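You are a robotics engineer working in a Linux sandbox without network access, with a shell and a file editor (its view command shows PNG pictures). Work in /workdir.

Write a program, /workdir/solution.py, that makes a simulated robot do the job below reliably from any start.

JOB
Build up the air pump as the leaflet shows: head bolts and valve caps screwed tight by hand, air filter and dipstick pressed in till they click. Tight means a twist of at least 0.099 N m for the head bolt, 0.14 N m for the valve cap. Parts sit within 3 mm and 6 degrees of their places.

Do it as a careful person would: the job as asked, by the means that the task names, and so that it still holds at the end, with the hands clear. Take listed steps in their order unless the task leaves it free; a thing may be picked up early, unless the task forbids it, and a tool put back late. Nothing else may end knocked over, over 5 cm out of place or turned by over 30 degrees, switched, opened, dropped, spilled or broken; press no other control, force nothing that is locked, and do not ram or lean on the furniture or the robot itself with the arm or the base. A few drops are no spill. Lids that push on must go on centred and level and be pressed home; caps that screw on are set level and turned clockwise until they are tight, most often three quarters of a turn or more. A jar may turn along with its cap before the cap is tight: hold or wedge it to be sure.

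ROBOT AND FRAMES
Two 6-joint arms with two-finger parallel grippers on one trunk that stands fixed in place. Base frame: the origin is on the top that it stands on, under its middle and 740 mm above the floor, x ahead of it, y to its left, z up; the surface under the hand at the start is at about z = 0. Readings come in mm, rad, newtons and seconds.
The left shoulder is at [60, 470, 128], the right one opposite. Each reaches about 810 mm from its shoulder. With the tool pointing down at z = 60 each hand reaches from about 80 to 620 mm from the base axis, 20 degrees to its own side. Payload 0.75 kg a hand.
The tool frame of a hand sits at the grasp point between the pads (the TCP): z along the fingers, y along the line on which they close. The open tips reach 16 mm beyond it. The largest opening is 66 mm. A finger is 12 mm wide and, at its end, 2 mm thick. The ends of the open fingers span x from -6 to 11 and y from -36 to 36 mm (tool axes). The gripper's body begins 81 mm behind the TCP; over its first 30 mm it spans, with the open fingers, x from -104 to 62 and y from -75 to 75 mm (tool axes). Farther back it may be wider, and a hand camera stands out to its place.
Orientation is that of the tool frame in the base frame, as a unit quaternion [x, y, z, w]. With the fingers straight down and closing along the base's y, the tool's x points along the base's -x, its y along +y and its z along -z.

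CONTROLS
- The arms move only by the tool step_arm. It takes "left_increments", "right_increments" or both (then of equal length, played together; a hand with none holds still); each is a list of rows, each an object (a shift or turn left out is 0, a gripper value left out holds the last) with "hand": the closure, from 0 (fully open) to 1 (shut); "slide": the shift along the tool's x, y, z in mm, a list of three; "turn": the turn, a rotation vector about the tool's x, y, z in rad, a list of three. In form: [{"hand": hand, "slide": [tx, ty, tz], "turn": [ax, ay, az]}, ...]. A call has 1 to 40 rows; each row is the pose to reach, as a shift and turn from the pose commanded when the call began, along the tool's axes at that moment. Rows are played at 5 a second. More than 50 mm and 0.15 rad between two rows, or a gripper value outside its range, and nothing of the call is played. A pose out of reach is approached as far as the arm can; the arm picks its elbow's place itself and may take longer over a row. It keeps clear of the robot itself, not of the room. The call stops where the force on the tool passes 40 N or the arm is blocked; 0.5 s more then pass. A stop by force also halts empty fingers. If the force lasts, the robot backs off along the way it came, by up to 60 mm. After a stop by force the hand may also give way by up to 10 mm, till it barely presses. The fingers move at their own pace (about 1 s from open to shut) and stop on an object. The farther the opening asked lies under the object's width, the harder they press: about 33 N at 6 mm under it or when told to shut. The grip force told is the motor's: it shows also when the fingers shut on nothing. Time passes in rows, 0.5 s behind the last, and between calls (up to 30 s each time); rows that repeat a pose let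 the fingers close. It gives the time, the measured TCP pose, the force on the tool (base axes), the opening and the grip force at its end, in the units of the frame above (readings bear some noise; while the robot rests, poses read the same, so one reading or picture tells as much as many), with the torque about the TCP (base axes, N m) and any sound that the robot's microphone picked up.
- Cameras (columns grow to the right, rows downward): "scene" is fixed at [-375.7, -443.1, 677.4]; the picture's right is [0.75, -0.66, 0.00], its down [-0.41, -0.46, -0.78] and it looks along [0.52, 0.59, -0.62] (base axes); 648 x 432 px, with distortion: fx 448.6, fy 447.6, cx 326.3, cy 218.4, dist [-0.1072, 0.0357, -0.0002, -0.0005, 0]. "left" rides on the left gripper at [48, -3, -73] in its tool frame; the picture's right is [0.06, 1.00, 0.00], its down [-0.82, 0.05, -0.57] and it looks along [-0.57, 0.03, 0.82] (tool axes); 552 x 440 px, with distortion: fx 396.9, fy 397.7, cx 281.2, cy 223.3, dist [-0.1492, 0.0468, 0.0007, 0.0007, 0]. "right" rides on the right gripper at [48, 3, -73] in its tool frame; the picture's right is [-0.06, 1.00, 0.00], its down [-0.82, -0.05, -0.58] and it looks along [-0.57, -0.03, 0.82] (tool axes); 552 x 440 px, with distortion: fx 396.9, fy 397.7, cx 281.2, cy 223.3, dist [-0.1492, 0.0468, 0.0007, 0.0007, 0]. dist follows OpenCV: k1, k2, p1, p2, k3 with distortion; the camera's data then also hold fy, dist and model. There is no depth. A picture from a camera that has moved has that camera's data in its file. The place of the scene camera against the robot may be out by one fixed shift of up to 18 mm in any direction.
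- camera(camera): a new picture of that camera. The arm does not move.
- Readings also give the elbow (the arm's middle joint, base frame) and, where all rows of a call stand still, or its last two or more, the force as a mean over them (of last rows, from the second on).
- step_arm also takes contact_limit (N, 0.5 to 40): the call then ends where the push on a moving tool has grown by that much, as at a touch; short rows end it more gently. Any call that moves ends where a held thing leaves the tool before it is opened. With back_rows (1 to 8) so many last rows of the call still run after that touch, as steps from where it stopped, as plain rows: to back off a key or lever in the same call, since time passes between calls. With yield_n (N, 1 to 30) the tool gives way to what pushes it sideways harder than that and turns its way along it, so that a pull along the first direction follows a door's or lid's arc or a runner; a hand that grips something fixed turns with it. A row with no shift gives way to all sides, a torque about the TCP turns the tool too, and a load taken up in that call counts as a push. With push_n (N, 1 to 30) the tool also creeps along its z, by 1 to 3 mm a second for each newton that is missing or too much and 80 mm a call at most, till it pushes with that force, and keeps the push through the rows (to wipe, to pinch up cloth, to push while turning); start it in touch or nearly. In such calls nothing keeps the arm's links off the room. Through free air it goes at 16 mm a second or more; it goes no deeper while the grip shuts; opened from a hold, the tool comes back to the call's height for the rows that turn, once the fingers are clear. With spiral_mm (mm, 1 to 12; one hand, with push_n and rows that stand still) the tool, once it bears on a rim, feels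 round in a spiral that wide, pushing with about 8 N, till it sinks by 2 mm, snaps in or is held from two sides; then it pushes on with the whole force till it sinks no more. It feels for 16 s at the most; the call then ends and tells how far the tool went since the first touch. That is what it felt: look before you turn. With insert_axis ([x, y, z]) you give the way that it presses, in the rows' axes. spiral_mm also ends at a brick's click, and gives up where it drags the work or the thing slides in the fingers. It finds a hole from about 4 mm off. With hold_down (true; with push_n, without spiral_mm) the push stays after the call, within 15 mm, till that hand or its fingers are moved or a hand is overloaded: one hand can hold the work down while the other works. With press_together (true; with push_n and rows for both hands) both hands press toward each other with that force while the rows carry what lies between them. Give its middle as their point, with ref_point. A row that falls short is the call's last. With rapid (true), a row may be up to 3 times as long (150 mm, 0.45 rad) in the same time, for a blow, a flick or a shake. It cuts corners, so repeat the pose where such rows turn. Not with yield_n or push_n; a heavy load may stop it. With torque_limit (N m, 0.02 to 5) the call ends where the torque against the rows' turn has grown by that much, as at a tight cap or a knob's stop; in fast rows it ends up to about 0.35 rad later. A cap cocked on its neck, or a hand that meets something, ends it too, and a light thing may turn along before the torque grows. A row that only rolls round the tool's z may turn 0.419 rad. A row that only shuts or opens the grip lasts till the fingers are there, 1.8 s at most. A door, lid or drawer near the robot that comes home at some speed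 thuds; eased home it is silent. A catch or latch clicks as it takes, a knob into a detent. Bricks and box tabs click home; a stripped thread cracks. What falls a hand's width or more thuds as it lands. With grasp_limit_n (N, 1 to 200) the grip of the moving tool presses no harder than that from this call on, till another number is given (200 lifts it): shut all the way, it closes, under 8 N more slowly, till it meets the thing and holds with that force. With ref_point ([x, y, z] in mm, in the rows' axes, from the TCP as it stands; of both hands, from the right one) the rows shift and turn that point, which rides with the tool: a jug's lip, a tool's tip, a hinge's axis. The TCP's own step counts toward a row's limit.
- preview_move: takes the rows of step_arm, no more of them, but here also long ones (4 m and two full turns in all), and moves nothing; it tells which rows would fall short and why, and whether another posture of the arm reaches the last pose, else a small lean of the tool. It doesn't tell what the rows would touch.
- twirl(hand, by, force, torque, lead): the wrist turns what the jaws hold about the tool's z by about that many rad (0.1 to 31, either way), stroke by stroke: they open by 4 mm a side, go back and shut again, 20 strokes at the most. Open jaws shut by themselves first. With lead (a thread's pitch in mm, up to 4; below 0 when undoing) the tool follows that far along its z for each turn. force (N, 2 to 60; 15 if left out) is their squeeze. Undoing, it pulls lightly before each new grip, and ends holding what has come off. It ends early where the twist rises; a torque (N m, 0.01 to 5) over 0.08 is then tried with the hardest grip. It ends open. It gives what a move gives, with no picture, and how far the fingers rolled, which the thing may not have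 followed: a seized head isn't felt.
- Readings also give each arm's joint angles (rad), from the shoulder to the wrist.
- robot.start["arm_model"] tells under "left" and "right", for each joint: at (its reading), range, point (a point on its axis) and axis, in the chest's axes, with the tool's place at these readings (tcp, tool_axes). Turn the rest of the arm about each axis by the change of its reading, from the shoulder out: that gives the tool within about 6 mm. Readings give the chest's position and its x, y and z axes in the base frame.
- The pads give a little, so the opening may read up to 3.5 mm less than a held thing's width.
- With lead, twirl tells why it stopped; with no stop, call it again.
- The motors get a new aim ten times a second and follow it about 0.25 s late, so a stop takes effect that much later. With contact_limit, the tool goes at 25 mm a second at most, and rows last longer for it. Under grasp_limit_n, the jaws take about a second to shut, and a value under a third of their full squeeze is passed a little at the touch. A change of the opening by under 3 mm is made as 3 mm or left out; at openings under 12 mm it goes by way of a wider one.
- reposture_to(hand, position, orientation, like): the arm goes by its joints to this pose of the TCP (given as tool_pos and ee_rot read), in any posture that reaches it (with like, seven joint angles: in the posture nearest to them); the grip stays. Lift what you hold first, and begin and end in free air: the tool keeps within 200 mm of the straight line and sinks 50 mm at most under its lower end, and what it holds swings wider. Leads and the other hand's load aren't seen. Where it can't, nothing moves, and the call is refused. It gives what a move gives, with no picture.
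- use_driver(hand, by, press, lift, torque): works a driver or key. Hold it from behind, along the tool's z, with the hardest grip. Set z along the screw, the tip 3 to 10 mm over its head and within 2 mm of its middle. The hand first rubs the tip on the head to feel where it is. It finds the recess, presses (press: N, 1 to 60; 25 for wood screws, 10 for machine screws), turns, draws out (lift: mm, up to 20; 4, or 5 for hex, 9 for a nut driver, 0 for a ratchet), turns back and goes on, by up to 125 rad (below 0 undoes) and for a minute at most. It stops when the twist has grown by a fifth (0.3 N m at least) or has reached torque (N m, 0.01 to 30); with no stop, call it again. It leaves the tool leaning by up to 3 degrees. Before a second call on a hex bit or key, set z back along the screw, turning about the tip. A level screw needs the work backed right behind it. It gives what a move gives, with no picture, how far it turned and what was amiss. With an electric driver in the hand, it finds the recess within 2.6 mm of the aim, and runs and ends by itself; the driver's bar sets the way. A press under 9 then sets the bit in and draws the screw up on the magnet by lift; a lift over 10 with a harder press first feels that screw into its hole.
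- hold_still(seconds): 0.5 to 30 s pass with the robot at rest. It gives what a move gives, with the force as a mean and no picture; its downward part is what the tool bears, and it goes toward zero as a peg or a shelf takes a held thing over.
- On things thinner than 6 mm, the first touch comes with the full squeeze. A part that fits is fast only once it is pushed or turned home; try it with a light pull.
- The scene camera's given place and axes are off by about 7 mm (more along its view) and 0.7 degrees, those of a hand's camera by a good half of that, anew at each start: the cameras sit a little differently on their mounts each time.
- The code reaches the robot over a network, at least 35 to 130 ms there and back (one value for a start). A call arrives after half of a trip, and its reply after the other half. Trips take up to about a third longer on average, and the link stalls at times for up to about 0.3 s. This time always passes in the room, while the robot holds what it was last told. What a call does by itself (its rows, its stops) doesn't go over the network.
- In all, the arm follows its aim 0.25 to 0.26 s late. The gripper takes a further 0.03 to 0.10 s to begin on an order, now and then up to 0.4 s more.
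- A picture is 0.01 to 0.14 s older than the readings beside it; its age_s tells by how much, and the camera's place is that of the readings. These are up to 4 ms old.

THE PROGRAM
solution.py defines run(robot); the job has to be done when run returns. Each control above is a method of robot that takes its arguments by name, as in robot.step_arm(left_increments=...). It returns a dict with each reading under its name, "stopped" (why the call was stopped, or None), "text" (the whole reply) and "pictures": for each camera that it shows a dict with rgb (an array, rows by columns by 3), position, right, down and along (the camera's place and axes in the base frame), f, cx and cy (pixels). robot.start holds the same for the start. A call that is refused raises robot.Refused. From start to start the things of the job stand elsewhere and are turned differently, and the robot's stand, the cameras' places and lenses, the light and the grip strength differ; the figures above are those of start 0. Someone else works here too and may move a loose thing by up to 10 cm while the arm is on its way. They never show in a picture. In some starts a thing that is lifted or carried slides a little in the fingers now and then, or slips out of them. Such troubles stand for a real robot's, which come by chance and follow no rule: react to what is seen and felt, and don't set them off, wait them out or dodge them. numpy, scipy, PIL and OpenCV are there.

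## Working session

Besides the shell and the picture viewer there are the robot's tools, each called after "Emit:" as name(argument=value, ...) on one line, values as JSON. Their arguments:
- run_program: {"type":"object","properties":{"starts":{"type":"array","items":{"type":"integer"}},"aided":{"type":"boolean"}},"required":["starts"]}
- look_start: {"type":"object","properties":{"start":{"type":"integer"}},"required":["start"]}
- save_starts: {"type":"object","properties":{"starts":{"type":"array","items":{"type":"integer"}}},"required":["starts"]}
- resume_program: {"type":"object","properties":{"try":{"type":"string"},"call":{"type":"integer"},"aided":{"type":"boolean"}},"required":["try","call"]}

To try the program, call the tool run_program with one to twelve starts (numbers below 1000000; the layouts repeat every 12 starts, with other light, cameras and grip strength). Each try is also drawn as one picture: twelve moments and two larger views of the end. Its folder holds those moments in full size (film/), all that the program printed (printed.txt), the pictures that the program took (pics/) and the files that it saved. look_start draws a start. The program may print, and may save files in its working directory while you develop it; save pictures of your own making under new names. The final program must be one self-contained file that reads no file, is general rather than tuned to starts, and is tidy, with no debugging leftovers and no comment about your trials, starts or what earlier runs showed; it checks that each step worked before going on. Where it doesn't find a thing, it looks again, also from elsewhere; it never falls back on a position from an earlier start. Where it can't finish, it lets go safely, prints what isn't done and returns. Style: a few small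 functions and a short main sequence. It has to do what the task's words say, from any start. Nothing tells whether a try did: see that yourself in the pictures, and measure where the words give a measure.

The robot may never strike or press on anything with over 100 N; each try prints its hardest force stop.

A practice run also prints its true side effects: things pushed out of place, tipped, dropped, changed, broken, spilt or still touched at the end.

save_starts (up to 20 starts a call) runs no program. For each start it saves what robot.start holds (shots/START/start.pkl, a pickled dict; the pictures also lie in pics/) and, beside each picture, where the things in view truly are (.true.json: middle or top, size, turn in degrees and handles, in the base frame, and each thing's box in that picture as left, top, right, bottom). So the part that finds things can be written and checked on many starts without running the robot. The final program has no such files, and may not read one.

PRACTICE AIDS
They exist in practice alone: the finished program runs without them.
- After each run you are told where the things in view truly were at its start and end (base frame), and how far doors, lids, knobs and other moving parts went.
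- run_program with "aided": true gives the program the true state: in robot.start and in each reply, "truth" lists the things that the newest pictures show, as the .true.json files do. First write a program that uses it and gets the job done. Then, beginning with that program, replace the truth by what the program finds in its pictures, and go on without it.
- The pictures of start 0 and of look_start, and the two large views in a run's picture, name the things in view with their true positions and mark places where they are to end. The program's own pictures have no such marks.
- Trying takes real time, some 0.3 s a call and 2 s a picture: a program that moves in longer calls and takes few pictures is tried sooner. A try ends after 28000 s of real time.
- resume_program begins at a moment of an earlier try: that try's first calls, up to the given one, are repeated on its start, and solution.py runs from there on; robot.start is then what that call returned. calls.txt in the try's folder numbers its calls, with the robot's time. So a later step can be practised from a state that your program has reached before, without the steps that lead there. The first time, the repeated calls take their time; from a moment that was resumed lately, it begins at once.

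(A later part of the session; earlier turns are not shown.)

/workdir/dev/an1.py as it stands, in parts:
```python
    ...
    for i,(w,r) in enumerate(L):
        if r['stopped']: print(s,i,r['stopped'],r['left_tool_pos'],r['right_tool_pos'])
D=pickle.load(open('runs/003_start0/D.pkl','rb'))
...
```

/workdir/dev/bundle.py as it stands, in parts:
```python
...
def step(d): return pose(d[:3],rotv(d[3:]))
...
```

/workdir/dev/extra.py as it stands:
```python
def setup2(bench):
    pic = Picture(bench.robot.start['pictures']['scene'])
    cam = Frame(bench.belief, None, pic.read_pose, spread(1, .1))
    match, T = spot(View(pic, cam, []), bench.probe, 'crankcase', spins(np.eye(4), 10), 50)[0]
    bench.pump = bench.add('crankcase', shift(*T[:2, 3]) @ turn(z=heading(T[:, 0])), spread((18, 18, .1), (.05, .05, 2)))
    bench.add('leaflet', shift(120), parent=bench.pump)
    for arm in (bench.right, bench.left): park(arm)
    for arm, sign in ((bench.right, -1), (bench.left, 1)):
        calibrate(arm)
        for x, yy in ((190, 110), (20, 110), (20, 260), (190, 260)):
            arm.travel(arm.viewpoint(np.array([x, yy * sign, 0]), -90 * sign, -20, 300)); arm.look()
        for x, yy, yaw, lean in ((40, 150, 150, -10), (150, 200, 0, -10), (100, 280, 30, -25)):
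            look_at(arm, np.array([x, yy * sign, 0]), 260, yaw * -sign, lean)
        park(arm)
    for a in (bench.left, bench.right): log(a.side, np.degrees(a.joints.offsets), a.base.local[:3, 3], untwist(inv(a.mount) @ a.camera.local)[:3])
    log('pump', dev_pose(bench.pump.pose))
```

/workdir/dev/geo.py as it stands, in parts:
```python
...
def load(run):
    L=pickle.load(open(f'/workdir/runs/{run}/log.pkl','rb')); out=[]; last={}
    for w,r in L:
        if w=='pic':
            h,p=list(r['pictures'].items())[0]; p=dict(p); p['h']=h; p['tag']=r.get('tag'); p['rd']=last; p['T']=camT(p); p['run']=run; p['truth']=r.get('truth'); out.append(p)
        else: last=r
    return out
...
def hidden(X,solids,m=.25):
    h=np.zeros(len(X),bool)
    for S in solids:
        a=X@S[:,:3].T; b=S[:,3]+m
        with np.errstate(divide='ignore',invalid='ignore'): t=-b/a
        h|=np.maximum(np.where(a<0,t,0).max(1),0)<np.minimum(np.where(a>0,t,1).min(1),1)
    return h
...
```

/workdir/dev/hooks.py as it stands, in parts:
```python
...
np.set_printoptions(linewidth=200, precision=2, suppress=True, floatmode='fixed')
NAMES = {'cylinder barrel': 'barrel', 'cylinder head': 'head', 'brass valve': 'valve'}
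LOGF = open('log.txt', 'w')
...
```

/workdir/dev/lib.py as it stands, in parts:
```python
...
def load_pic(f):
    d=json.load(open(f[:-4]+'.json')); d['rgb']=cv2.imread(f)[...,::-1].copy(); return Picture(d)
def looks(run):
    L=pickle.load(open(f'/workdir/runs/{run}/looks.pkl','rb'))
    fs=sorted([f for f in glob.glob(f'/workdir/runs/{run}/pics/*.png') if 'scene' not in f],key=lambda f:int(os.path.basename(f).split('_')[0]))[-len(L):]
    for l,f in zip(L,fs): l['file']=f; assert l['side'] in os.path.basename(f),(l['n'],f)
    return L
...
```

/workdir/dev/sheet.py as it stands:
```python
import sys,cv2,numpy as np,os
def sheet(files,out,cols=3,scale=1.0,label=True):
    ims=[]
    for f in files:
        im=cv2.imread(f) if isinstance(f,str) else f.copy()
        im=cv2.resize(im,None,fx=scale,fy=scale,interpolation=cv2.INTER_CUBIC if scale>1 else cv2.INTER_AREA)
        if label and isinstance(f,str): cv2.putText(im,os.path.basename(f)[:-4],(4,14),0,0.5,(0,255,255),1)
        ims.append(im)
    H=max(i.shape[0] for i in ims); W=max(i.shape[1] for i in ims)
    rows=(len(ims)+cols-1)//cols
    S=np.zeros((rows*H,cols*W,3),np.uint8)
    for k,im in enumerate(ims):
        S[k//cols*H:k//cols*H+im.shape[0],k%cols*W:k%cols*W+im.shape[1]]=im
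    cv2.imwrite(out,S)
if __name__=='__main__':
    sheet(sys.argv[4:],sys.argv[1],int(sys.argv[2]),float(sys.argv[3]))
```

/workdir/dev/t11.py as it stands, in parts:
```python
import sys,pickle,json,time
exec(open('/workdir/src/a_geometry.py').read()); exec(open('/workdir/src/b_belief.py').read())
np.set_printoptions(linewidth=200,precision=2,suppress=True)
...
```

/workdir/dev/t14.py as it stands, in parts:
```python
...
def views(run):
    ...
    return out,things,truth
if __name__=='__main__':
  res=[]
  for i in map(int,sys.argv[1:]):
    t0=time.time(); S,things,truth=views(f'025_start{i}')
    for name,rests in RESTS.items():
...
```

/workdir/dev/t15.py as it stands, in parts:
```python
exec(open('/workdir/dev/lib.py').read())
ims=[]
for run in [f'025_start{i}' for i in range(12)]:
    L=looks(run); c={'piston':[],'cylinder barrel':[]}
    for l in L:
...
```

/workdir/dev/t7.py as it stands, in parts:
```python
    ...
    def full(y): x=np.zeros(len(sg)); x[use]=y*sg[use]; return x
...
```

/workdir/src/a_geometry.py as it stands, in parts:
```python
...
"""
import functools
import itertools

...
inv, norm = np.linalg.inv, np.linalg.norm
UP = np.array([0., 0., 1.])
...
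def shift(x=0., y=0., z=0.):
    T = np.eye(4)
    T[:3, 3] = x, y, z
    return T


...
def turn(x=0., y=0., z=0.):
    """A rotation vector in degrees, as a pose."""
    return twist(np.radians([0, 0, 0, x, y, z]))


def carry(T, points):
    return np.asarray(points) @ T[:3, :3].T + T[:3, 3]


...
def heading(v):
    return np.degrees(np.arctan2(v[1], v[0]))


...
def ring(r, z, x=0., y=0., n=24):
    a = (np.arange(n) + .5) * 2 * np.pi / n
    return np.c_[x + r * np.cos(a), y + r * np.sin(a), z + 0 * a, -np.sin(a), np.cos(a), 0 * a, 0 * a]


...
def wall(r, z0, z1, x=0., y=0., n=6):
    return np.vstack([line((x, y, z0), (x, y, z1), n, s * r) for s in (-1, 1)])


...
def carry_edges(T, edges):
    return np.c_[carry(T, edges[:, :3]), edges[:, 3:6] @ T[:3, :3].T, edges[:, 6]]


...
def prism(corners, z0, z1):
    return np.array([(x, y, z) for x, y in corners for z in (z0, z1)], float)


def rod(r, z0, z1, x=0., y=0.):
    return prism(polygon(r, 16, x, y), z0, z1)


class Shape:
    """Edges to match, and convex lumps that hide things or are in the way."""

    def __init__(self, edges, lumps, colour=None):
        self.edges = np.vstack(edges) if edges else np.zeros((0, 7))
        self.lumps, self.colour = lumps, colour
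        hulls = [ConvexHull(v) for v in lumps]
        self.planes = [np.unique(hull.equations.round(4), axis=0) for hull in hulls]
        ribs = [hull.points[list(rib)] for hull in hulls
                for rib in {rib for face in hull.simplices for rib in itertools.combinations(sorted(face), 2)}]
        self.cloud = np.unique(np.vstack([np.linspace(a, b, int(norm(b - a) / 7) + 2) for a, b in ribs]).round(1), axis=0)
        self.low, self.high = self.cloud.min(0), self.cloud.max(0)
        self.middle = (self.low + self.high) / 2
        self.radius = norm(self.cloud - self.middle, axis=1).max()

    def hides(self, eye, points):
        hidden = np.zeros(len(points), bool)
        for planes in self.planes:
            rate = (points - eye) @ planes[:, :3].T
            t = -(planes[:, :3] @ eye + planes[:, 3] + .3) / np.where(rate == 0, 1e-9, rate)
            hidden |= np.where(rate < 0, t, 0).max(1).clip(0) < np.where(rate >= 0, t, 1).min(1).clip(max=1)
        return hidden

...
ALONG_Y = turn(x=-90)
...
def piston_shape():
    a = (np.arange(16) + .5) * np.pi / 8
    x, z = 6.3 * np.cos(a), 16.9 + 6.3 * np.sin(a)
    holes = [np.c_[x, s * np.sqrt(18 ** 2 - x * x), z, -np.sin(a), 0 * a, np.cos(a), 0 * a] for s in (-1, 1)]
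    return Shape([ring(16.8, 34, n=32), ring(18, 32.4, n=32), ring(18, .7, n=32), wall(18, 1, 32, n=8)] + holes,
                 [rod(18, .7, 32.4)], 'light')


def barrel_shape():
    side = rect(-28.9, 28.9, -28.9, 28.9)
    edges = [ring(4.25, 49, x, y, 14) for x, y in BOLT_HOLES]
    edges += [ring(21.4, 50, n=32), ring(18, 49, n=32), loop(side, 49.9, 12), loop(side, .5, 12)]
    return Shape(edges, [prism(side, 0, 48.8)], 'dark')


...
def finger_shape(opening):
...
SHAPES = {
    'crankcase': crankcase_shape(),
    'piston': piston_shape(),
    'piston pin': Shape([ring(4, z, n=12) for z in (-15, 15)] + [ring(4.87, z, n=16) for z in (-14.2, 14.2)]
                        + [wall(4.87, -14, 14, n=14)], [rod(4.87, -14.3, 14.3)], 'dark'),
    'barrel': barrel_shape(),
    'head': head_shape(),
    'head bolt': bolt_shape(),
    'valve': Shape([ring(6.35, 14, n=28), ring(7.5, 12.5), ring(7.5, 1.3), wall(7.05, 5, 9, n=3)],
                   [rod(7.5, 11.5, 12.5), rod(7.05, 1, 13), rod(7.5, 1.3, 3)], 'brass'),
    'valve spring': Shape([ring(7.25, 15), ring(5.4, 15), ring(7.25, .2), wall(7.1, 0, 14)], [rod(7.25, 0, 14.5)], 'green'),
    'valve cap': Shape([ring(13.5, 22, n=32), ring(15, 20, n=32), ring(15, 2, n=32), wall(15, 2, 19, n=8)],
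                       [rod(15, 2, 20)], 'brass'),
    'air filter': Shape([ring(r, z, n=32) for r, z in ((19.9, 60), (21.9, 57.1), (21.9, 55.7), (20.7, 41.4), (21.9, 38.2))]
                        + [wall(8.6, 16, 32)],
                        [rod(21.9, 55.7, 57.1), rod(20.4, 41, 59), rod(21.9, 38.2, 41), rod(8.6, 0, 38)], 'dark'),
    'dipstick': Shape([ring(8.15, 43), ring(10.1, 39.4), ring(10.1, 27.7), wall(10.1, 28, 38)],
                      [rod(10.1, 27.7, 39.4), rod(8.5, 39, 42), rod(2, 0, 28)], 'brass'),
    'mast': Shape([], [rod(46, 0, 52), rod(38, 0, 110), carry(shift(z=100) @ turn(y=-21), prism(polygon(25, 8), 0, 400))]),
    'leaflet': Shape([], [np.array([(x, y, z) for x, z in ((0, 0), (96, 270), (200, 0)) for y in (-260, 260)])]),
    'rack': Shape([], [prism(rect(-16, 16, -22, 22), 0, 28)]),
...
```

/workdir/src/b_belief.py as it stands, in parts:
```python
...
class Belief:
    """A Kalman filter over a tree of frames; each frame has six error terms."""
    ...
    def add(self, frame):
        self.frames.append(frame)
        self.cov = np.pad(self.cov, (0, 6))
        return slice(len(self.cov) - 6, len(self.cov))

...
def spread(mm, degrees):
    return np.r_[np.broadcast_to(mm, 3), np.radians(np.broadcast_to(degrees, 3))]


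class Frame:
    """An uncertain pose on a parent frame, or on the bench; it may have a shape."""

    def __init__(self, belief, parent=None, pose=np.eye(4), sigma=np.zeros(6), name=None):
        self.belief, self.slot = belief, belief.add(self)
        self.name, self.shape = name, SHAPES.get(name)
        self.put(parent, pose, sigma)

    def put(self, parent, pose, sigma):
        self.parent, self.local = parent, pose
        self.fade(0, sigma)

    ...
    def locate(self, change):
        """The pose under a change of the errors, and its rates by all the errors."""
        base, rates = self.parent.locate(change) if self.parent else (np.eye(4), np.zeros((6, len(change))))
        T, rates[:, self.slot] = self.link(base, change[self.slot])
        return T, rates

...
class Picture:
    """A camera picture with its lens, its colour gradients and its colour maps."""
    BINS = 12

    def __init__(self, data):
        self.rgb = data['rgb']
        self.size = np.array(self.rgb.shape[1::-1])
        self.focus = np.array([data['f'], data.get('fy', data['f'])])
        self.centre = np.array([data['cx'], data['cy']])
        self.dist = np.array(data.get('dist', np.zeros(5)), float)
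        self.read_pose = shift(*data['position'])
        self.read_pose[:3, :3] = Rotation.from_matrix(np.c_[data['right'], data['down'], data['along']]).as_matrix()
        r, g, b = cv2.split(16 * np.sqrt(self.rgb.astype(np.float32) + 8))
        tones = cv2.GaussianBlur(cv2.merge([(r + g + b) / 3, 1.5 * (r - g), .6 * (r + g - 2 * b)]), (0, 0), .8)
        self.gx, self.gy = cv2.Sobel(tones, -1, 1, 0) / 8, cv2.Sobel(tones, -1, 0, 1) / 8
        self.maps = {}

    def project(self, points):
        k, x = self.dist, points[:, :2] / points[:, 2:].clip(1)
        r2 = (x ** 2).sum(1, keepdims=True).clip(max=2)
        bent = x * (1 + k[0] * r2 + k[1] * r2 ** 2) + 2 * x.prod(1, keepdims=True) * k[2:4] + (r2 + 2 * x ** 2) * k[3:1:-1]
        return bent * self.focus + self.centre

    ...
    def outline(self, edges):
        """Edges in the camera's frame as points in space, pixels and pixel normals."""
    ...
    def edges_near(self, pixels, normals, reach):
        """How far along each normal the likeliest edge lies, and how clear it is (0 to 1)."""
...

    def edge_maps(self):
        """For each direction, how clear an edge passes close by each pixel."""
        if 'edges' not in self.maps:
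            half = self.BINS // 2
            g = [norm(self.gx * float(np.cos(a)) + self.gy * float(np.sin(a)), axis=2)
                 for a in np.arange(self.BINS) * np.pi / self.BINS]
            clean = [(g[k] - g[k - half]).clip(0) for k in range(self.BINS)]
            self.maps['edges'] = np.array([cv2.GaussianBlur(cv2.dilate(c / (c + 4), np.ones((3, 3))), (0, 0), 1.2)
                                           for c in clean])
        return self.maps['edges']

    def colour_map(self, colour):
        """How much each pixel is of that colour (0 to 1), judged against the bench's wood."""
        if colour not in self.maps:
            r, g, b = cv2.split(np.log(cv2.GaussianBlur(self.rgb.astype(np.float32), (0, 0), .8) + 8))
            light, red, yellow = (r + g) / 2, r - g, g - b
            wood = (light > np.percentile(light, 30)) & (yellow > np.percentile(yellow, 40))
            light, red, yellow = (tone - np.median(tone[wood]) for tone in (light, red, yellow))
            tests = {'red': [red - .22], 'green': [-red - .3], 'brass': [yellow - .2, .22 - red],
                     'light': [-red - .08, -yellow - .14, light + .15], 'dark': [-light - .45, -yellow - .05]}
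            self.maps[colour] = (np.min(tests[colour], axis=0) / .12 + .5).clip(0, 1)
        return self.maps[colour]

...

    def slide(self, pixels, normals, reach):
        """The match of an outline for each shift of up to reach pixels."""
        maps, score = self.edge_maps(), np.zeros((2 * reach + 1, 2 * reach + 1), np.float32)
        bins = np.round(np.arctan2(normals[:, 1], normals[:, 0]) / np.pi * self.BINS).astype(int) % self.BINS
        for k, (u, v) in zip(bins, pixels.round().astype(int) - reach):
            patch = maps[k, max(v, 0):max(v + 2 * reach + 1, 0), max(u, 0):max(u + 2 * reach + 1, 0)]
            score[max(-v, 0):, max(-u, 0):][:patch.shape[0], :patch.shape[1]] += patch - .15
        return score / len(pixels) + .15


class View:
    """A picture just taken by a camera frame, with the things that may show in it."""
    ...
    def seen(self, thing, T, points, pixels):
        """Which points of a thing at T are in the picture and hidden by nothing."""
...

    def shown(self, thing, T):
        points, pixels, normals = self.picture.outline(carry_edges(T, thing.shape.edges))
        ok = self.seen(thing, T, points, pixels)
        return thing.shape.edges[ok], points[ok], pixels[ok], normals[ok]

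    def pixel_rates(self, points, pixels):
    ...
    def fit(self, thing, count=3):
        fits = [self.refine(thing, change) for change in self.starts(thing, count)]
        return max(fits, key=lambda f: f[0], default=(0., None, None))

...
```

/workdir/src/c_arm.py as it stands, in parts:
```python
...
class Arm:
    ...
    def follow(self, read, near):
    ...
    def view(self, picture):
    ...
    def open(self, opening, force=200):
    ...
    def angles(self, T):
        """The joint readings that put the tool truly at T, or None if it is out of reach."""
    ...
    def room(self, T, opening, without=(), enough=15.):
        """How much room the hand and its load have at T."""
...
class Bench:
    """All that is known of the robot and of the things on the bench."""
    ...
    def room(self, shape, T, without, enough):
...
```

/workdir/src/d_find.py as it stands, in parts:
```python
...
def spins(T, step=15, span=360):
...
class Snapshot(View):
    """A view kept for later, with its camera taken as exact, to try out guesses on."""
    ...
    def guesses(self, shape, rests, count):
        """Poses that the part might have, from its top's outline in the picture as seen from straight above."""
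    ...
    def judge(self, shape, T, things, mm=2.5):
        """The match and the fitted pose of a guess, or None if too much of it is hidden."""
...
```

View /workdir/v/s.png

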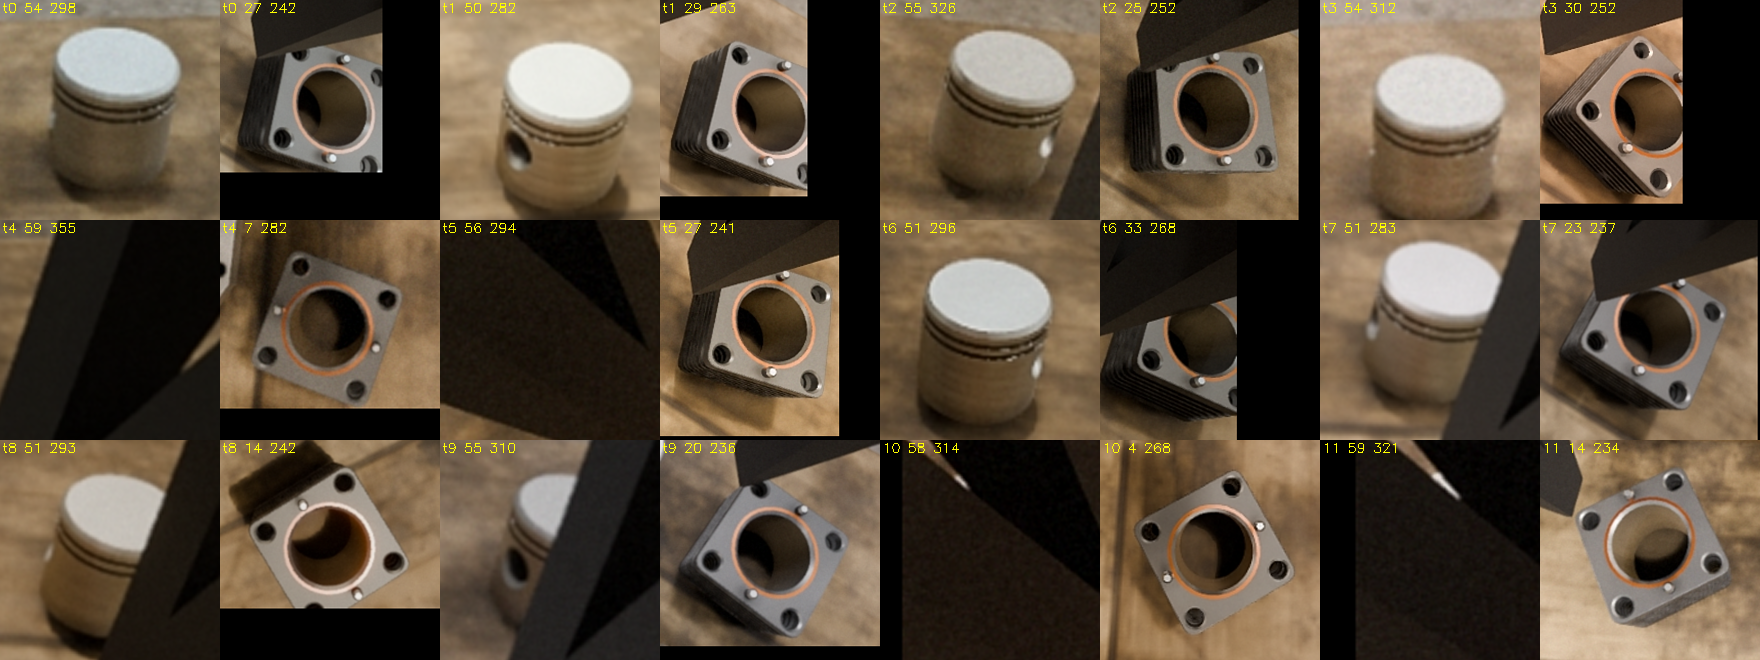

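```bash
cd /workdir; cat > dev/t16.py <<'E'
exec(open('/workdir/dev/t14.py').read().split("if __name__")[0])
acc={}
for i in range(12):
    S,things,truth=views(f'025_start{i}')
    o=[o for (n,c),o in truth.items() if n=='barrel'][0]
    for s in S:
        j=s.judge(SHAPES['barrel'],shift(*o['centre'][:2])@turn(z=o['yaw']+90),things,4)
        if not j or j[0]<.55: continue
        T=inv(s.camera.pose)@j[1]
        for x in np.arange(22,27,.5):
          for z in (54,55,56,57):
            for r in (1.5,1.75,2,2.25):
                e=np.vstack([ring(r,z,sx*x,0,10) for sx in(-1,1)])
                P,px,n=s.picture.outline(carry_edges(T,e)); off,cl=s.picture.edges_near(px,n,2)
                acc.setdefault((x,z,r),[]).append(np.mean(cl*np.exp(-(off/1.)**2)))
print(sorted([(round(np.mean(v),3),k) for k,v in acc.items()])[::-1][:8])
E
python3 dev/t16.py
```

```text
[(np.float64(0.81), (np.float64(24.0), 56, 1.5)), (np.float64(0.714), (np.float64(24.0), 57, 1.5)), (np.float64(0.673), (np.float64(24.0), 56, 1.75)), (np.float64(0.67), (np.float64(24.0), 55, 1.5)), (np.float64(0.599), (np.float64(24.0), 57, 1.75)), (np.float64(0.587), (np.float64(24.5), 56, 1.5)), (np.float64(0.586), (np.float64(23.5), 57, 1.5)), (np.float64(0.583), (np.float64(23.5), 56, 1.5))]
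```

```bash
cd /workdir; f=$(grep -l "step push_pin" runs/0*_start0/log.txt | tail -1); echo $f; d=$(dirname $f); sed -n '/step fit_pin/,/step stack/p' $f | cut -c1-150 | grep -vE "^\[[0-9]+\] r [0-9] " | tail -32; ls $d/pics | tr '\n' ' '
```

```text
runs/013_start0/log.txt
[109]   track piston 0.74 moved [-0.01 -0.12  0.27] at [-0.63 -0.31 65.22] r[ 0.11 -0.01  0.76]
[111] r 12 tcp [ -3.33 -56.37 126.58] z [ 0.24 32.38] yaw 90.1 lag [ 1.46 -0.73  4.05] F [0.00 5.10 0.40] w 65.9 0.1
[112]   track crankcase 0.78 moved [-0.27  0.28 -0.14] at [154.30  49.01   0.00] r[-0.00 -0.01  0.11]
[112]   track piston 0.66 moved [ 0.13 -0.04 -0.05] at [-0.57 -0.30 65.17] r[ 0.15 -0.02  0.66]
[117]   track piston pin 0.84 moved [ 0.39 -2.85 -0.22] at [-129.43 -151.43   20.89] r[-90.07   0.05  -0.03]
[120]   track piston pin 0.70 moved [ 0.34  0.18 -0.17] at [-129.31 -151.23   20.81] r[-90.12  -0.18   0.20]
[133]   track piston pin 0.52 moved [ 0.13 -0.18 -0.05] at [-129.30 -151.29   20.80] r[-90.09  -0.13   0.16]
[136]   track piston pin 0.65 moved [1.12 1.23 1.23] at [-12.19  -1.13  16.98] r[ 48.65 -44.10 -77.65]
[139]   track piston pin 0.59 moved [-0.03 -0.14  0.05] at [-12.10  -1.09  16.87] r[ 48.70 -44.15 -77.56]
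[139]   track crankcase 0.59 moved [-0.02  0.05  0.03] at [154.40  49.72   0.00] r[-0.00 -0.02  0.13]
[139]   track piston 0.59 moved [-0.01  0.03 -0.05] at [-0.58 -0.28 65.17] r[ 0.19 -0.02  0.61]
[151]   track piston pin 0.57 moved [-0.05  0.07  0.13] at [-12.23  -1.05  16.79] r[ 49.00 -44.55 -77.49]
[151]   track crankcase 0.82 moved [-0.17  0.03 -0.05] at [154.43  49.74   0.00] r[-0.00 -0.02  0.15]
[151]   track piston 0.58 moved [-0.01  0.01 -0.02] at [-0.58 -0.27 65.18] r[ 0.22 -0.01  0.62]
[172] short -0.32254148492879764
[173]   track piston pin 0.49 moved [ 0.00  0.22 -0.18] at [-12.33  -1.07  17.05] r[ 49.26 -44.79 -77.40]
[173]   track crankcase 0.77 moved [-0.53 -0.00 -0.07] at [154.50  49.77   0.00] r[-0.00 -0.01  0.19]
[173]   track piston 0.15 moved [0.00 0.00 0.00] at [-0.58 -0.27 65.18] r[ 0.22 -0.01  0.64]
[176]   track crankcase 0.78 moved [ 0.16 -0.01 -0.03] at [154.56  49.77   0.00] r[-0.00 -0.02  0.21]
[176]   track piston 0.54 moved [ 0.22 -0.10  0.08] at [-0.56 -0.27 65.19] r[0.22 0.02 0.59]
[176]   track piston pin 0.61 moved [-0.30  0.25  0.61] at [  0.25 -10.80  81.86] r[-90.21   0.79  -0.62]
[176] === checkpoint fit_pin 61s cpu 4
[176] === step push_pin
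[179]   track crankcase 0.65 moved [-0.38  0.35  0.10] at [154.64  49.80   0.00] r[ 0.00 -0.02  0.24]
[179]   track piston 0.57 moved [ 0.27 -0.08 -0.04] at [-0.53 -0.26 65.16] r[0.24 0.01 0.53]
[179]   track piston pin 0.49 moved [-0.03 -0.08  0.06] at [  0.23 -10.89  81.91] r[-90.15   0.89  -0.72]
[202] short -0.152452355403947
[204] r 10 tcp [ -3.44 -52.68  83.99] z [-0.32 39.91] yaw 90.7 lag [ 1.92 -0.77  4.44] F [ 0.80  4.30 -1.50] w 0.0 2.0
[207]   track crankcase 0.81 moved [-0.26 -0.03 -0.36] at [154.68  49.79   0.00] r[ 0.00 -0.02  0.26]
[207]   track piston 0.63 moved [ 0.11 -0.14  0.12] at [-0.48 -0.29 65.19] r[0.24 0.00 0.47]
[207] === checkpoint push_pin 85s cpu 4
[207] === step stack(bench,'barrel',DECK,46,(0,90,180,270))
127_left.json 127_left.png 133_right.json 133_right.png 136_right.json 136_right.png 141_right.json 141_right.png 144_right.json 144_right.png 159_right.json 159_right.png 162_right.json 162_right.png 166_right.json 166_right.png 179_right.json 179_right.png 204_right.json 204_right.png 207_right.json 207_right.png 210_right.json 210_right.png 236_right.json 236_right.png 241_right.json 241_right.png 248_left.json 248_left.png 251_left.json 251_left.png 264_left.json 264_left.png 267_left.json 267_left.png 271_left.json 271_left.png 274_left.json 274_left.png 302_left.json 302_left.png 305_left.json 305_left.png 314_left.json 314_left.png 317_left.json 317_left.png 331_left.json 331_left.png 334_left.json 334_left.png 338_left.json 338_left.png 341_left.json 341_left.png 356_left.json 356_left.png 359_left.json 359_left.png 
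```

```bash
cd /workdir; python3 - <<'E'
import cv2,sys
sys.path.insert(0,'dev')
from sheet import sheet
ims=[cv2.imread(f'runs/013_start0/pics/{n}_right.png')[40:290,150:400] for n in (204,207,236,241)]
sheet(ims,'v/s.png',4,1.7)
E
```

```text
(no output)
```

View /workdir/v/s.png

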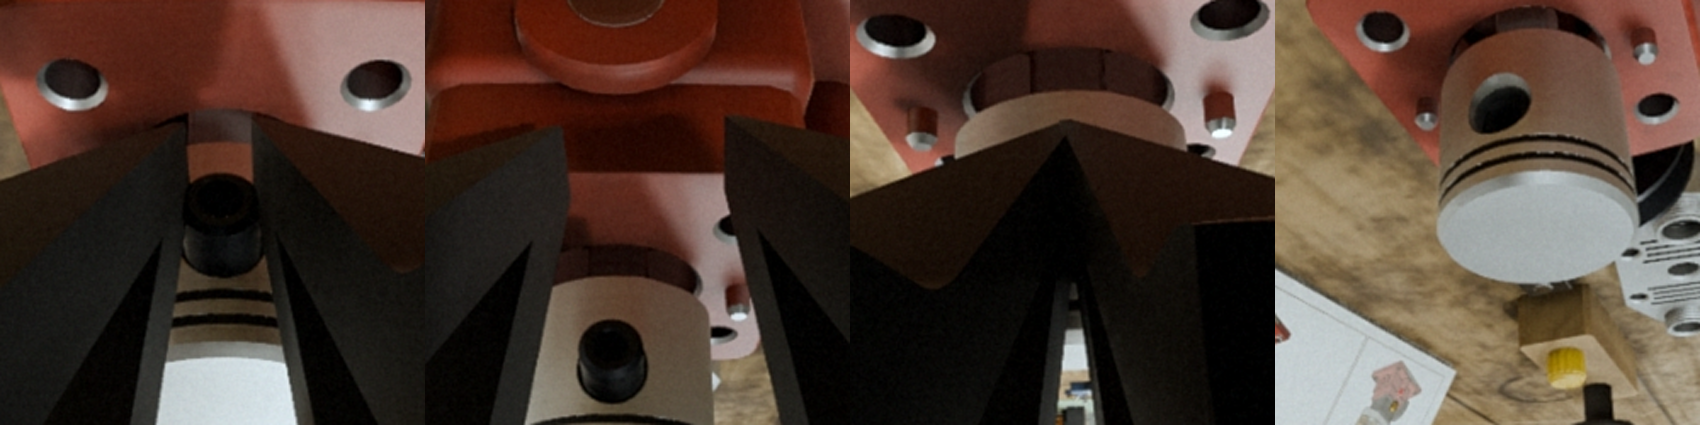

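```bash
cd /workdir; cat > dev/t17.py <<'E'
exec(open('/workdir/dev/lib.py').read())
class R: pass
ims=[]
for i in range(12):
    r=R(); r.start=pickle.load(open(f'/workdir/shots/{i}/start.pkl','rb')); b=Bench(r); txt=''
    pump=b.add('crankcase',np.eye(4)); b.things.remove(pump)
    for arm in (b.right,b.left):
        v=arm.view(Picture(r.start['pictures'][arm.side])); s=Snapshot(v); t0=time.time()
        if arm is b.right: ims.append(cv2.resize(s.plan.rgb[...,::-1],None,fx=.45,fy=.45))
        for T in s.guesses(SHAPES['crankcase'],spins(np.eye(4),6),3):
            pump.put(None,T,spread((4,4,.1),(.05,.05,4))); m=v.fit(pump)[0]
            txt+=f' | {arm.side[0]} {m:.2f} {T[:2,3].round()} {heading(T[:,0]):.0f}'
    print(i,r.start['right_tool_pos'],txt,round(time.time()-t0,1))
sheet(ims,'/workdir/v/s.png',6)
E
python3 dev/t17.py
```

```text
0 [288.1, -15.4, 243.4]  | r 0.24 [370.  -8.] -174 | r 0.20 [387.  -7.] 180 | r 0.19 [368.  14.] 6 | l 0.27 [383.  61.] -174 | l 0.22 [546. 320.] 18 | l 0.23 [534. 313.] -36 2.3
1 [278.3, -75.2, 288.5]  | r 0.19 [ 398. -138.] 6 | r 0.22 [ 414. -114.] 102 | r 0.22 [ 400. -159.] 18 | l 0.24 [341. 144.] 12 | l 0.27 [588. 166.] 72 | l 0.22 [363.  31.] 180 2.6
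2 [288.7, -10.0, 243.3]  | r 0.18 [ 329. -114.] -36 | r 0.19 [ 330. -121.] -24 | r 0.16 [ 319. -110.] 78 | l 0.19 [554. 479.] -132 | l 0.18 [556. 471.] 42 | l 0.21 [529. 474.] 96 2.2
3 [346.1, -69.8, 243.6]  | r 0.16 [ 387. -101.] -12 | r 0.21 [ 374. -103.] -78 | r 0.20 [384. -81.] -54 | l 0.35 [600. 110.] 162 | l 0.27 [539. 139.] 66 | l 0.33 [586. 121.] 162 2.3
4 [284.9, -46.0, 283.9]  | r 0.30 [ 381. -140.] 180 | r 0.18 [ 400. -141.] -6 | r 0.22 [ 371. -136.] -108 | l 0.23 [381. 182.] 90 | l 0.26 [363. 177.] -6 | l 0.14 [308. 173.] -90 2.6
5 [348.7, -57.2, 243.5]  | r 0.25 [381. -18.] 96 | r 0.21 [375.  -9.] 12 | r 0.24 [372. -15.] 180 | l 0.39 [648. 313.] 150 | l 0.26 [649. 349.] 102 | l 0.33 [583. 333.] -108 2.1
6 [341.4, -90.1, 244.0]  | r 0.21 [526. -63.] 84 | r 0.17 [523. -57.] -108 | r 0.22 [473. -57.] 156 | l 0.26 [608. 184.] -132 | l 0.44 [662. 140.] 132 | l 0.17 [353. 193.] 168 2.2
7 [343.2, -80.6, 244.1]  | r 0.15 [ 344. -110.] 174 | r 0.18 [347. -87.] -168 | r 0.13 [357. -88.] 126 | l 0.31 [515. 210.] 60 | l 0.27 [512. 231.] 0 | l 0.20 [513. 239.] 12 2.2
8 [282.6, -55.6, 271.2]  | r 0.24 [309.   3.] -6 | r 0.21 [294.   4.] 174 | r 0.19 [309.  -8.] 174 | l 0.44 [624. 191.] -48 | l 0.26 [634. 214.] 156 | l 0.17 [324. 167.] 168 2.4
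9 [342.3, -87.0, 244.2]  | r 0.16 [ 379. -118.] -18 | r 0.22 [ 379. -107.] 12 | r 0.20 [ 381. -133.] 90 | l 0.26 [570. 111.] 72 | l 0.30 [522. 133.] 72 | l 0.24 [556. 119.] 66 2.4
10 [286.0, -36.3, 244.1]  | r 0.23 [359. -56.] 180 | r 0.16 [369. -61.] -126 | r 0.24 [358. -32.] -174 | l 0.29 [656. 265.] 144 | l 0.24 [656. 286.] 180 | l 0.22 [556. 138.] 0 2.1
11 [315.1, -315.6, 271.1]  | r 0.22 [ 508. -412.] 54 | r 0.25 [ 467. -406.] 174 | r 0.22 [ 500. -407.] 66 | l 0.24 [ 296. -117.] 78 | l 0.22 [ 340. -129.] 168 | l 0.23 [ 333. -131.] 78 3.0
```

View /workdir/v/s.png

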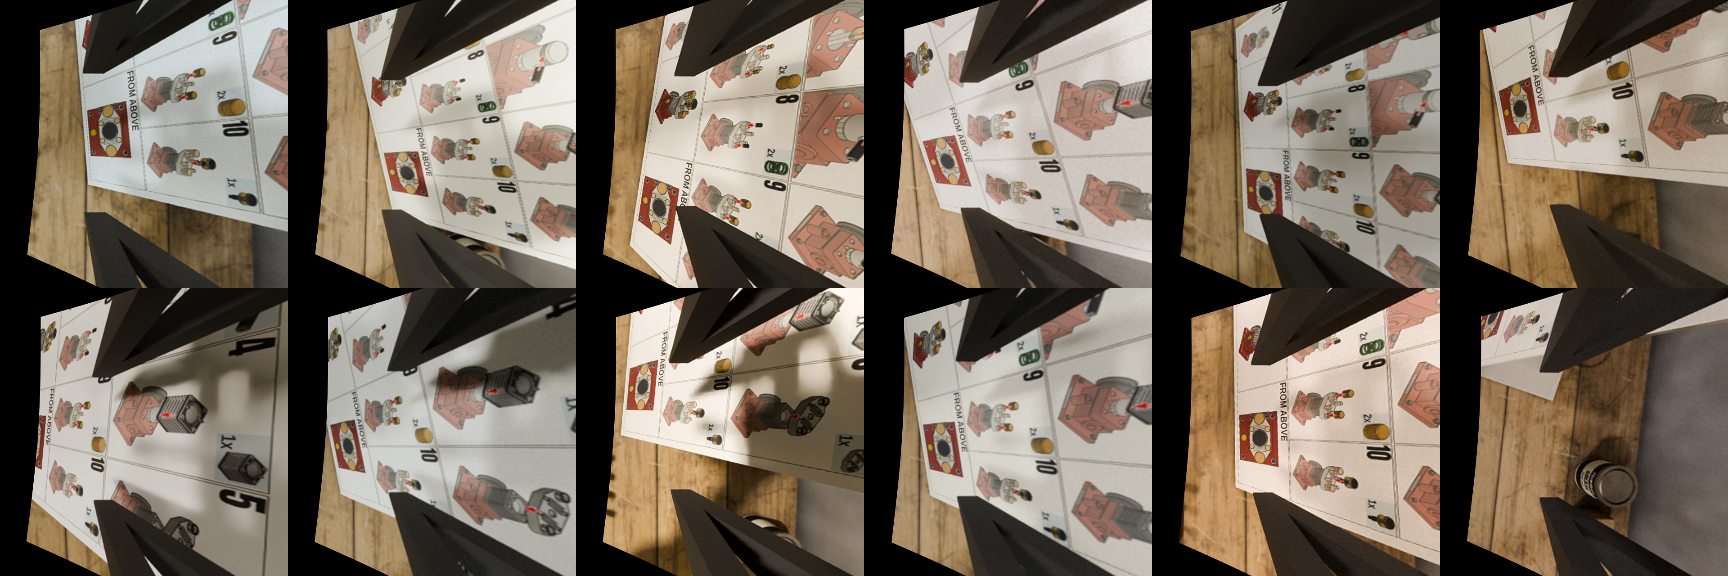

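```bash
cd /workdir; python3 - <<'E'
import re
p='src/a_geometry.py'; s=open(p).read()
s=s.replace('''    """Edges to match, and convex lumps that hide things or are in the way."""

    def __init__(self, edges, lumps, colour=None):
        self.edges = np.vstack(edges) if edges else np.zeros((0, 7))
        self.lumps, self.colour = lumps, colour
''','''    """Edges to match, convex lumps that hide things or are in the way, and the edges that mark its turn."""

    def __init__(self, edges, lumps, marks=()):
        self.edges, self.marks = (np.vstack([np.zeros((0, 7)), *parts]) for parts in ([*edges, *marks], marks))
        self.lumps = lumps
''')
s=s.replace("wall(18, 1, 32, n=8)] + holes,\n                 [rod(18, .7, 32.4)], 'light')","wall(18, 1, 32, n=8)],\n                 [rod(18, .7, 32.4)], holes)")
s=s.replace("[prism(side, 0, 48.8)], 'dark')","[prism(side, 0, 48.8)], [ring(1.5, 56, x, n=10) for x in (-24, 24)])")
s=re.sub(r", '(red|light|dark|brass|green)'\)",")",s)
s=s.replace("for y in (-260, 260)","for y in (-310, 310)")
s=s.replace("import functools\n","import collections\nimport functools\n")
open(p,'w').write(s)
p='src/b_belief.py'; s=open(p).read()
a=s.index("    def colour_map("); b=s.index("    def slide(")
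s=s[:a]+s[b:]
s=s.replace('''"""A camera picture with its lens, its colour gradients and its colour maps."""''','''"""A camera picture with its lens and its colour gradients."""''')
s=s.replace("        self.maps = {}\n","")
a=s.index("    def edge_maps("); b=s.index("    def slide(")
s=s[:a]+'''    @functools.cached_property
    def edge_maps(self):
        """For each direction, how clear an edge passes close by each pixel."""
        g = [norm(self.gx * float(np.cos(a)) + self.gy * float(np.sin(a)), axis=2)
             for a in np.arange(self.BINS) * np.pi / self.BINS]
        clean = [(g[k] - g[k - self.BINS // 2]).clip(0) for k in range(self.BINS)]
        return [cv2.GaussianBlur(cv2.dilate(c / (c + 4), np.ones((3, 3))), (0, 0), 1.2) for c in clean]

'''+s[b:]
s=s.replace("maps, score = self.edge_maps(), np.zeros((2 * reach + 1, 2 * reach + 1), np.float32)","score = np.zeros((2 * reach + 1, 2 * reach + 1), np.float32)")
s=s.replace("patch = maps[k, max","patch = self.edge_maps[k][max")
s=s.replace('''    def shown(self, thing, T):
        points, pixels, normals = self.picture.outline(carry_edges(T, thing.shape.edges))
        ok = self.seen(thing, T, points, pixels)
        return thing.shape.edges[ok], points[ok], pixels[ok], normals[ok]
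''','''    def shown(self, thing, T, edges=None):
        edges = thing.shape.edges if edges is None else edges
        points, pixels, normals = self.picture.outline(carry_edges(T, edges))
        ok = self.seen(thing, T, points, pixels)
        return edges[ok], points[ok], pixels[ok], normals[ok]

    def clarity(self, thing, T):
        """How clearly the thing's marks show where they would be if it stood at T (0 to 1)."""
        _, _, pixels, normals = self.shown(thing, inv(self.camera.pose) @ T, thing.shape.marks)
        if len(pixels) < 10:
            return 0.
        offset, clear = self.picture.edges_near(pixels, normals, 3)
        return np.mean(clear * np.exp(-(offset / 2) ** 2))
''')
s=s.replace('''class Frame:''','''def level_spread(T, mm, degrees):
    """The same for a thing at T that can only slide and turn on a level top."""
    return np.sqrt(spread((mm, mm, .1), (.05, .05, degrees)) ** 2 @ np.kron(np.eye(2), T[:3, :3] ** 2))


class Frame:''')
open(p,'w').write(s)
E
cat > src/d_find.py <<'E'


# ----------------------------------------------------------------- finding

def spins(T, step=15, span=360):
    """The pose turned about the upright through its origin, step by step."""
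    return [shift(*T[:3, 3]) @ turn(z=a) @ shift(*-T[:3, 3]) @ T for a in np.arange(0, span, step) - span / 2]


Kind = collections.namedtuple('Kind', 'count rests holder', defaults=[None])
KINDS = {
    'barrel': Kind(1, spins(shift(), 10, 90)),
    'head': Kind(1, spins(shift(), 6, 180)),
    'piston': Kind(1, [shift()]),
    'air filter': Kind(1, [shift(z=20)], 'rack'),
    'valve cap': Kind(2, [shift()]),
    'valve spring': Kind(2, [shift()]),
    'head bolt': Kind(4, spins(shift(z=5), 20, 60), 'rack'),
    'piston pin': Kind(1, spins(shift(z=20.8) @ ALONG_Y, 15, 180), 'cradle'),
    'dipstick': Kind(1, [shift(z=4)], 'rack'),
    'valve': Kind(2, [shift()]),
}


class Snapshot(View):
    """A view kept for later, with its camera taken as exact, to try out guesses on."""
    SIZE, FOCUS = 640, 380

    def __init__(self, view):
        belief, eye = Belief(), view.camera.pose
        super().__init__(view.picture, Frame(belief, None, eye), [])
        self.probe, self.fingers = Frame(belief), Frame(belief, None, view.things[-1].pose)
        self.fingers.shape = view.things[-1].shape
        cx, cy = self.SIZE / 2 - self.FOCUS * eye[:2, 2] / eye[2, 2] * (-1, 1)
        u, v = np.meshgrid(np.arange(self.SIZE) - cx, np.arange(self.SIZE) - cy)
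        rays = np.c_[u.ravel(), -v.ravel(), np.full(u.size, -self.FOCUS)] @ eye[:3, :3]
        pixels = self.picture.project(rays).reshape(self.SIZE, -1, 2).astype(np.float32)
        self.plan = Picture(dict(rgb=cv2.remap(self.picture.rgb, pixels, None, cv2.INTER_CUBIC), f=self.FOCUS, cx=cx, cy=cy,
                                 position=eye[:3, 3], right=(1, 0, 0), down=(0, -1, 0), along=-UP))

    def guesses(self, shape, rests, count):
        """Poses that a part may have, from its top's outline in the picture as seen from straight above."""
        eye, half, scores, depths = self.plan.read_pose, self.SIZE // 2, [], []
        for rest in rests:
            T = inv(eye) @ shift(*eye[:2, 3]) @ rest
            edges = carry_edges(T, shape.edges)
            points, pixels, normals = self.plan.outline(edges[np.abs(edges[:, 5]) < .5])
            top = ~shape.hides(inv(T)[:3, 3], carry(inv(T), points))
            depths.append(np.median(points[top, 2]))
            top &= points[:, 2] < depths[-1] + 8
            some = np.flatnonzero(top)[::top.sum() // 100 + 1]
            scores.append(self.plan.slide(pixels[some] - self.plan.centre + half, normals[some], half))
        best, which = np.max(scores, axis=0), np.argmax(scores, axis=0)
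        v, u = np.nonzero((best == cv2.dilate(best, np.ones((15, 15)))) & (best > .3))
        places = (np.c_[u, v] - self.plan.centre) * (1, -1) * np.array(depths)[which[v, u], None] / self.FOCUS + eye[:2, 3]
        return [shift(*places[k]) @ rests[which[v[k], u[k]]] for k in np.argsort(-best[v, u])[:count]]

    def judge(self, name, T, things):
        """The match and the fitted pose of a guess, or None if too much of it is hidden."""
        shape, relative = SHAPES[name], inv(self.camera.pose) @ T
        self.probe.shape, self.things = shape, things + [self.fingers]
        self.probe.put(None, T, level_spread(T, 2.5, 4))
        points = self.picture.outline(carry_edges(relative, shape.edges))[0]
        facing_us = ~shape.hides(inv(relative)[:3, 3], carry(inv(relative), points))
        if len(self.shown(self.probe, relative)[0]) < .7 * facing_us.sum():
            return None
        match, change, _ = self.fit(self.probe, 1)
        if not match:
            return None
        T = self.probe.locate(change)[0]
        pixels = self.picture.project(carry(inv(self.camera.pose) @ T, shape.cloud))
        return match * (self.picture.green(pixels) == (name == 'valve spring')), T


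def candidates(bench, views, name, rests):
    """The (score, pose) of all that looks like the part in these views, the best first."""
    found, tried = [], []
    for view in views:
        for T in view.guesses(SHAPES[name], rests, 10):
            if any(norm(T[:2, 3] - other[:2, 3]) < 5 for other in tried) or bench.room(SHAPES[name], T, (), 0) < -3:
                continue
            first = view.judge(name, T, bench.things)
            if first and first[0] > .4:
                fits = [first] + list(filter(None, (v.judge(name, first[1], bench.things) for v in views if v is not view)))
                found.append(((sum(match for match, _ in fits) + .3) / (len(fits) + 1), first[1]))
                tried += [T, first[1]]
    return sorted(found, key=lambda f: -f[0])
E
python3 - <<'E'
p='/workdir/src/b_belief.py'; s=open(p).read()
s=s.replace('''    def slide(self''','''    def green(self, pixels):
        """Whether there is much green among these pixels."""
        r, g, b = cv2.remap(self.rgb, pixels[:, None].astype(np.float32), None, cv2.INTER_LINEAR)[:, 0].T.astype(float)
        return np.mean(g > 1.1 * np.maximum(r, b) + 5) > .15

    def slide(self''')
open(p,'w').write(s)
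E
cat > dev/t14.py <<'E'
exec(open('/workdir/dev/lib.py').read())
NAMES = {'cylinder barrel': 'barrel', 'cylinder head': 'head', 'brass valve': 'valve'}
class R: pass
def views(run,n=7):
    L=looks(run); out=[]
    for side in ('right','left'):
        for l in [l for l in L if l['side']==side][-n:]:
            b=Belief(); cam=Frame(b,None,l['cam']); f=Frame(b,None,l['tool']); f.shape=finger_shape(l['opening'])
            s=Snapshot(View(load_pic(l['file']),cam,[f])); s.l=l; out.append(s)
    truth={}
    for l in L:
        for o in l['truth']: truth[(NAMES.get(o['name'],o['name']),tuple(o['centre']))]=o
    return out,L,truth
if __name__=='__main__':
  for i in map(int,sys.argv[1:]):
    t0=time.time(); S,L,truth=views(f'025_start{i}')
    r=R(); r.start=pickle.load(open(f'/workdir/shots/{i}/start.pkl','rb')); b=Bench(r); txt=[]
    pump=b.add('crankcase',np.eye(4))
    for l in (S[0].l,S[7].l,L[0]):
        arm=getattr(b,l['side']); pic=load_pic(l['file']); arm.follow(pic.read_pose@inv(arm.mount),arm.angles(pic.read_pose@inv(arm.mount))); v=arm.view(pic); ms=[]
        for T in Snapshot(v).guesses(SHAPES['crankcase'],spins(np.eye(4),6),2):
            pump.put(None,T,level_spread(T,4,4)); ms.append(f'{v.fit(pump)[0]:.2f}')
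        txt.append('/'.join(ms))
    pump.put(None,dict((n,T) for n,T in L[-1]['things'] if n)['crankcase'],np.zeros(6))
    for name,kind in KINDS.items():
        tr=[np.array(c) for (n,c) in truth if n==name]; t=[]; k=0
        for sc,T in candidates(b,S,name,kind.rests):
            if b.room(SHAPES[name],T,(),0)<-3: continue
            d=min([norm(c[:2]-T[:2,3]) for c in tr],default=99); t.append(f"{'' if d<12 else 'f'}{sc*100:.0f}")
            if k<kind.count and sc>.4: b.add(name,T); k+=1
        txt.append(name.split()[-1]+' '+' '.join(t[:kind.count+1]))
    print(i,' | '.join(txt),round(time.time()-t0),flush=True)
E
(python3 dev/t14.py 0 1 2 3 4 5 > /tmp/a.txt 2>&1 &  python3 dev/t14.py 6 7 8 9 10 11 > /tmp/b.txt 2>&1; wait); cat /tmp/a.txt /tmp/b.txt
```

```text
0 0.53/0.52 | 0.80/0.31 | 0.77/0.21 | barrel 67 | head 65 | piston 56 | filter  | cap 70 62 | spring 75 73 72 | bolt 51 51 49 48 48 | pin 64 63 | dipstick 61 61 | valve 64 58 f34 52
1 0.52/0.22 | 0.79/0.31 | 0.76/0.24 | barrel 71 | head 64 | piston 56 | filter 56 | cap 69 68 68 | spring 75 75 75 | bolt 51 48 48 48 48 | pin 58 58 | dipstick 60 60 | valve 55 55 55 49
2 0.56/0.54 | 0.80/0.33 | 0.56/0.26 | barrel 65 | head 67 | piston 58 f31 | filter  | cap 72 72 71 | spring 82 78 | bolt 55 55 52 52 52 | pin 60 60 | dipstick 63 63 | valve 68 68 68 55
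3 0.51/0.52 | 0.79/0.31 | 0.78/0.35 | barrel 73 69 | head 66 | piston 56 | filter  | cap 65 62 | spring 77 73 73 | bolt 54 48 48 47 47 | pin 60 60 | dipstick 63 63 | valve 60 53 48
4 0.52/0.51 | 0.77/0.35 | 0.44/0.61 | barrel 66 | head 65 | piston 48 | filter  | cap 69 69 66 | spring 72 72 72 | bolt 51 50 49 48 48 | pin 59 54 | dipstick 63 62 | valve 63 57 f48 52
5 0.52/0.19 | 0.81/0.34 | 0.80/0.46 | barrel 67 67 | head 68 | piston 61 | filter  | cap 71 71 71 | spring 79 70 | bolt 53 52 51 50 50 | pin 62 61 | dipstick 60 60 | valve 61 58 58 51
6 0.51/0.22 | 0.81/0.33 | 0.49/0.49 | barrel 64 57 | head 66 | piston 57 f32 | filter  | cap 71 71 63 | spring 77 76 72 | bolt 51 51 50 49 49 | pin 61 61 | dipstick 63 63 | valve 65 59 f38 60
7 0.47/0.39 | 0.75/0.29 | 0.51/0.53 | barrel 62 | head 65 | piston 50 | filter  | cap 68 f68 f67 | spring 68 50 | bolt 48 47 47 f47 44 | pin 57 57 | dipstick 60 60 | valve 59 55 55 52
8 0.51/0.19 | 0.71/0.29 | 0.34/0.53 | barrel 65 | head 62 | piston 56 | filter 42 | cap 69 69 61 | spring 76 74 72 | bolt 57 56 52 51 51 | pin 58 58 | dipstick 56 f36 | valve 60 60 60 54
9 0.48/0.20 | 0.76/0.32 | 0.50/0.18 | barrel 70 69 | head 65 | piston 53 | filter  | cap 66 65 65 | spring 73 65 | bolt 50 50 48 47 46 | pin 59 59 | dipstick 62 62 | valve 60 55 f39 51
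10 0.53/0.51 | 0.80/0.36 | 0.45/0.71 | barrel 60 | head 68 | piston 54 | filter  | cap 73 73 73 | spring 77 75 | bolt 52 51 51 51 49 | pin 63 62 | dipstick 64 64 | valve 65 61 f36 53
11 0.57/0.24 | 0.80/0.47 | 0.82/0.21 | barrel 73 | head 72 | piston 58 f34 | filter 61 | cap 68 67 65 | spring 72 60 | bolt 51 51 47 44 | pin 58 58 | dipstick 62 62 | valve 61 57 f41 49
```

```bash
cd /workdir; python3 - <<'E'
p='src/a_geometry.py'; s=open(p).read()
s=s.replace('''        self.cloud = np.unique(np.vstack([np.linspace(a, b, int(norm(b - a) / 7) + 2) for a, b in ribs]).round(1), axis=0)
''','''        points = [np.linspace(a, b, int(norm(b - a) / 7) + 2) for a, b in ribs] + [lump.mean(0) for lump in lumps]
        self.cloud = np.unique(np.vstack(points).round(1), axis=0)
''')
open(p,'w').write(s)
E
cat > dev/t18.py <<'E'
exec(open('/workdir/dev/t14.py').read().split("if __name__")[0])
S,L,truth=views('025_start7')
print([(n,c) for (n,c) in truth if n in('valve cap','head bolt','valve spring')])
r=R(); r.start=pickle.load(open(f'/workdir/shots/7/start.pkl','rb')); b=Bench(r)
b.add('crankcase',dict((n,T) for n,T in L[-1]['things'] if n)['crankcase'])
for n in ('valve cap','head bolt'):
    print(n,[(round(s,2),T[:2,3].round()) for s,T in candidates(b,S,n,KINDS[n].rests)][:7])
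sheet([s.l['file'] for s in S[:7]],'/workdir/v/s.png',4,.7)
E
python3 dev/t18.py
```

```text
[('valve spring', (32.0, -210.0, 8.0)), ('valve spring', (-12.0, -234.0, 8.0)), ('head bolt', (210.0, -131.0, 57.0)), ('head bolt', (210.0, -167.0, 57.0)), ('head bolt', (210.0, -203.0, 57.0)), ('head bolt', (210.0, -239.0, 57.0)), ('valve cap', (154.0, -67.0, 11.0)), ('valve cap', (139.0, -161.0, 11.0))]
valve cap [(np.float64(0.68), array([143., -63.])), (np.float64(0.68), array([142., -62.])), (np.float64(0.67), array([140., -64.])), (np.float64(0.67), array([151., -67.])), (np.float64(0.61), array([ 130., -156.])), (np.float64(0.33), array([151., 286.])), (np.float64(0.31), array([ 347., -129.]))]
head bolt [(np.float64(0.48), array([ 201., -198.])), (np.float64(0.47), array([ 202., -233.])), (np.float64(0.47), array([ 201., -125.])), (np.float64(0.47), array([ 198., -126.])), (np.float64(0.44), array([ 202., -161.])), (np.float64(0.27), array([159., 285.]))]
```

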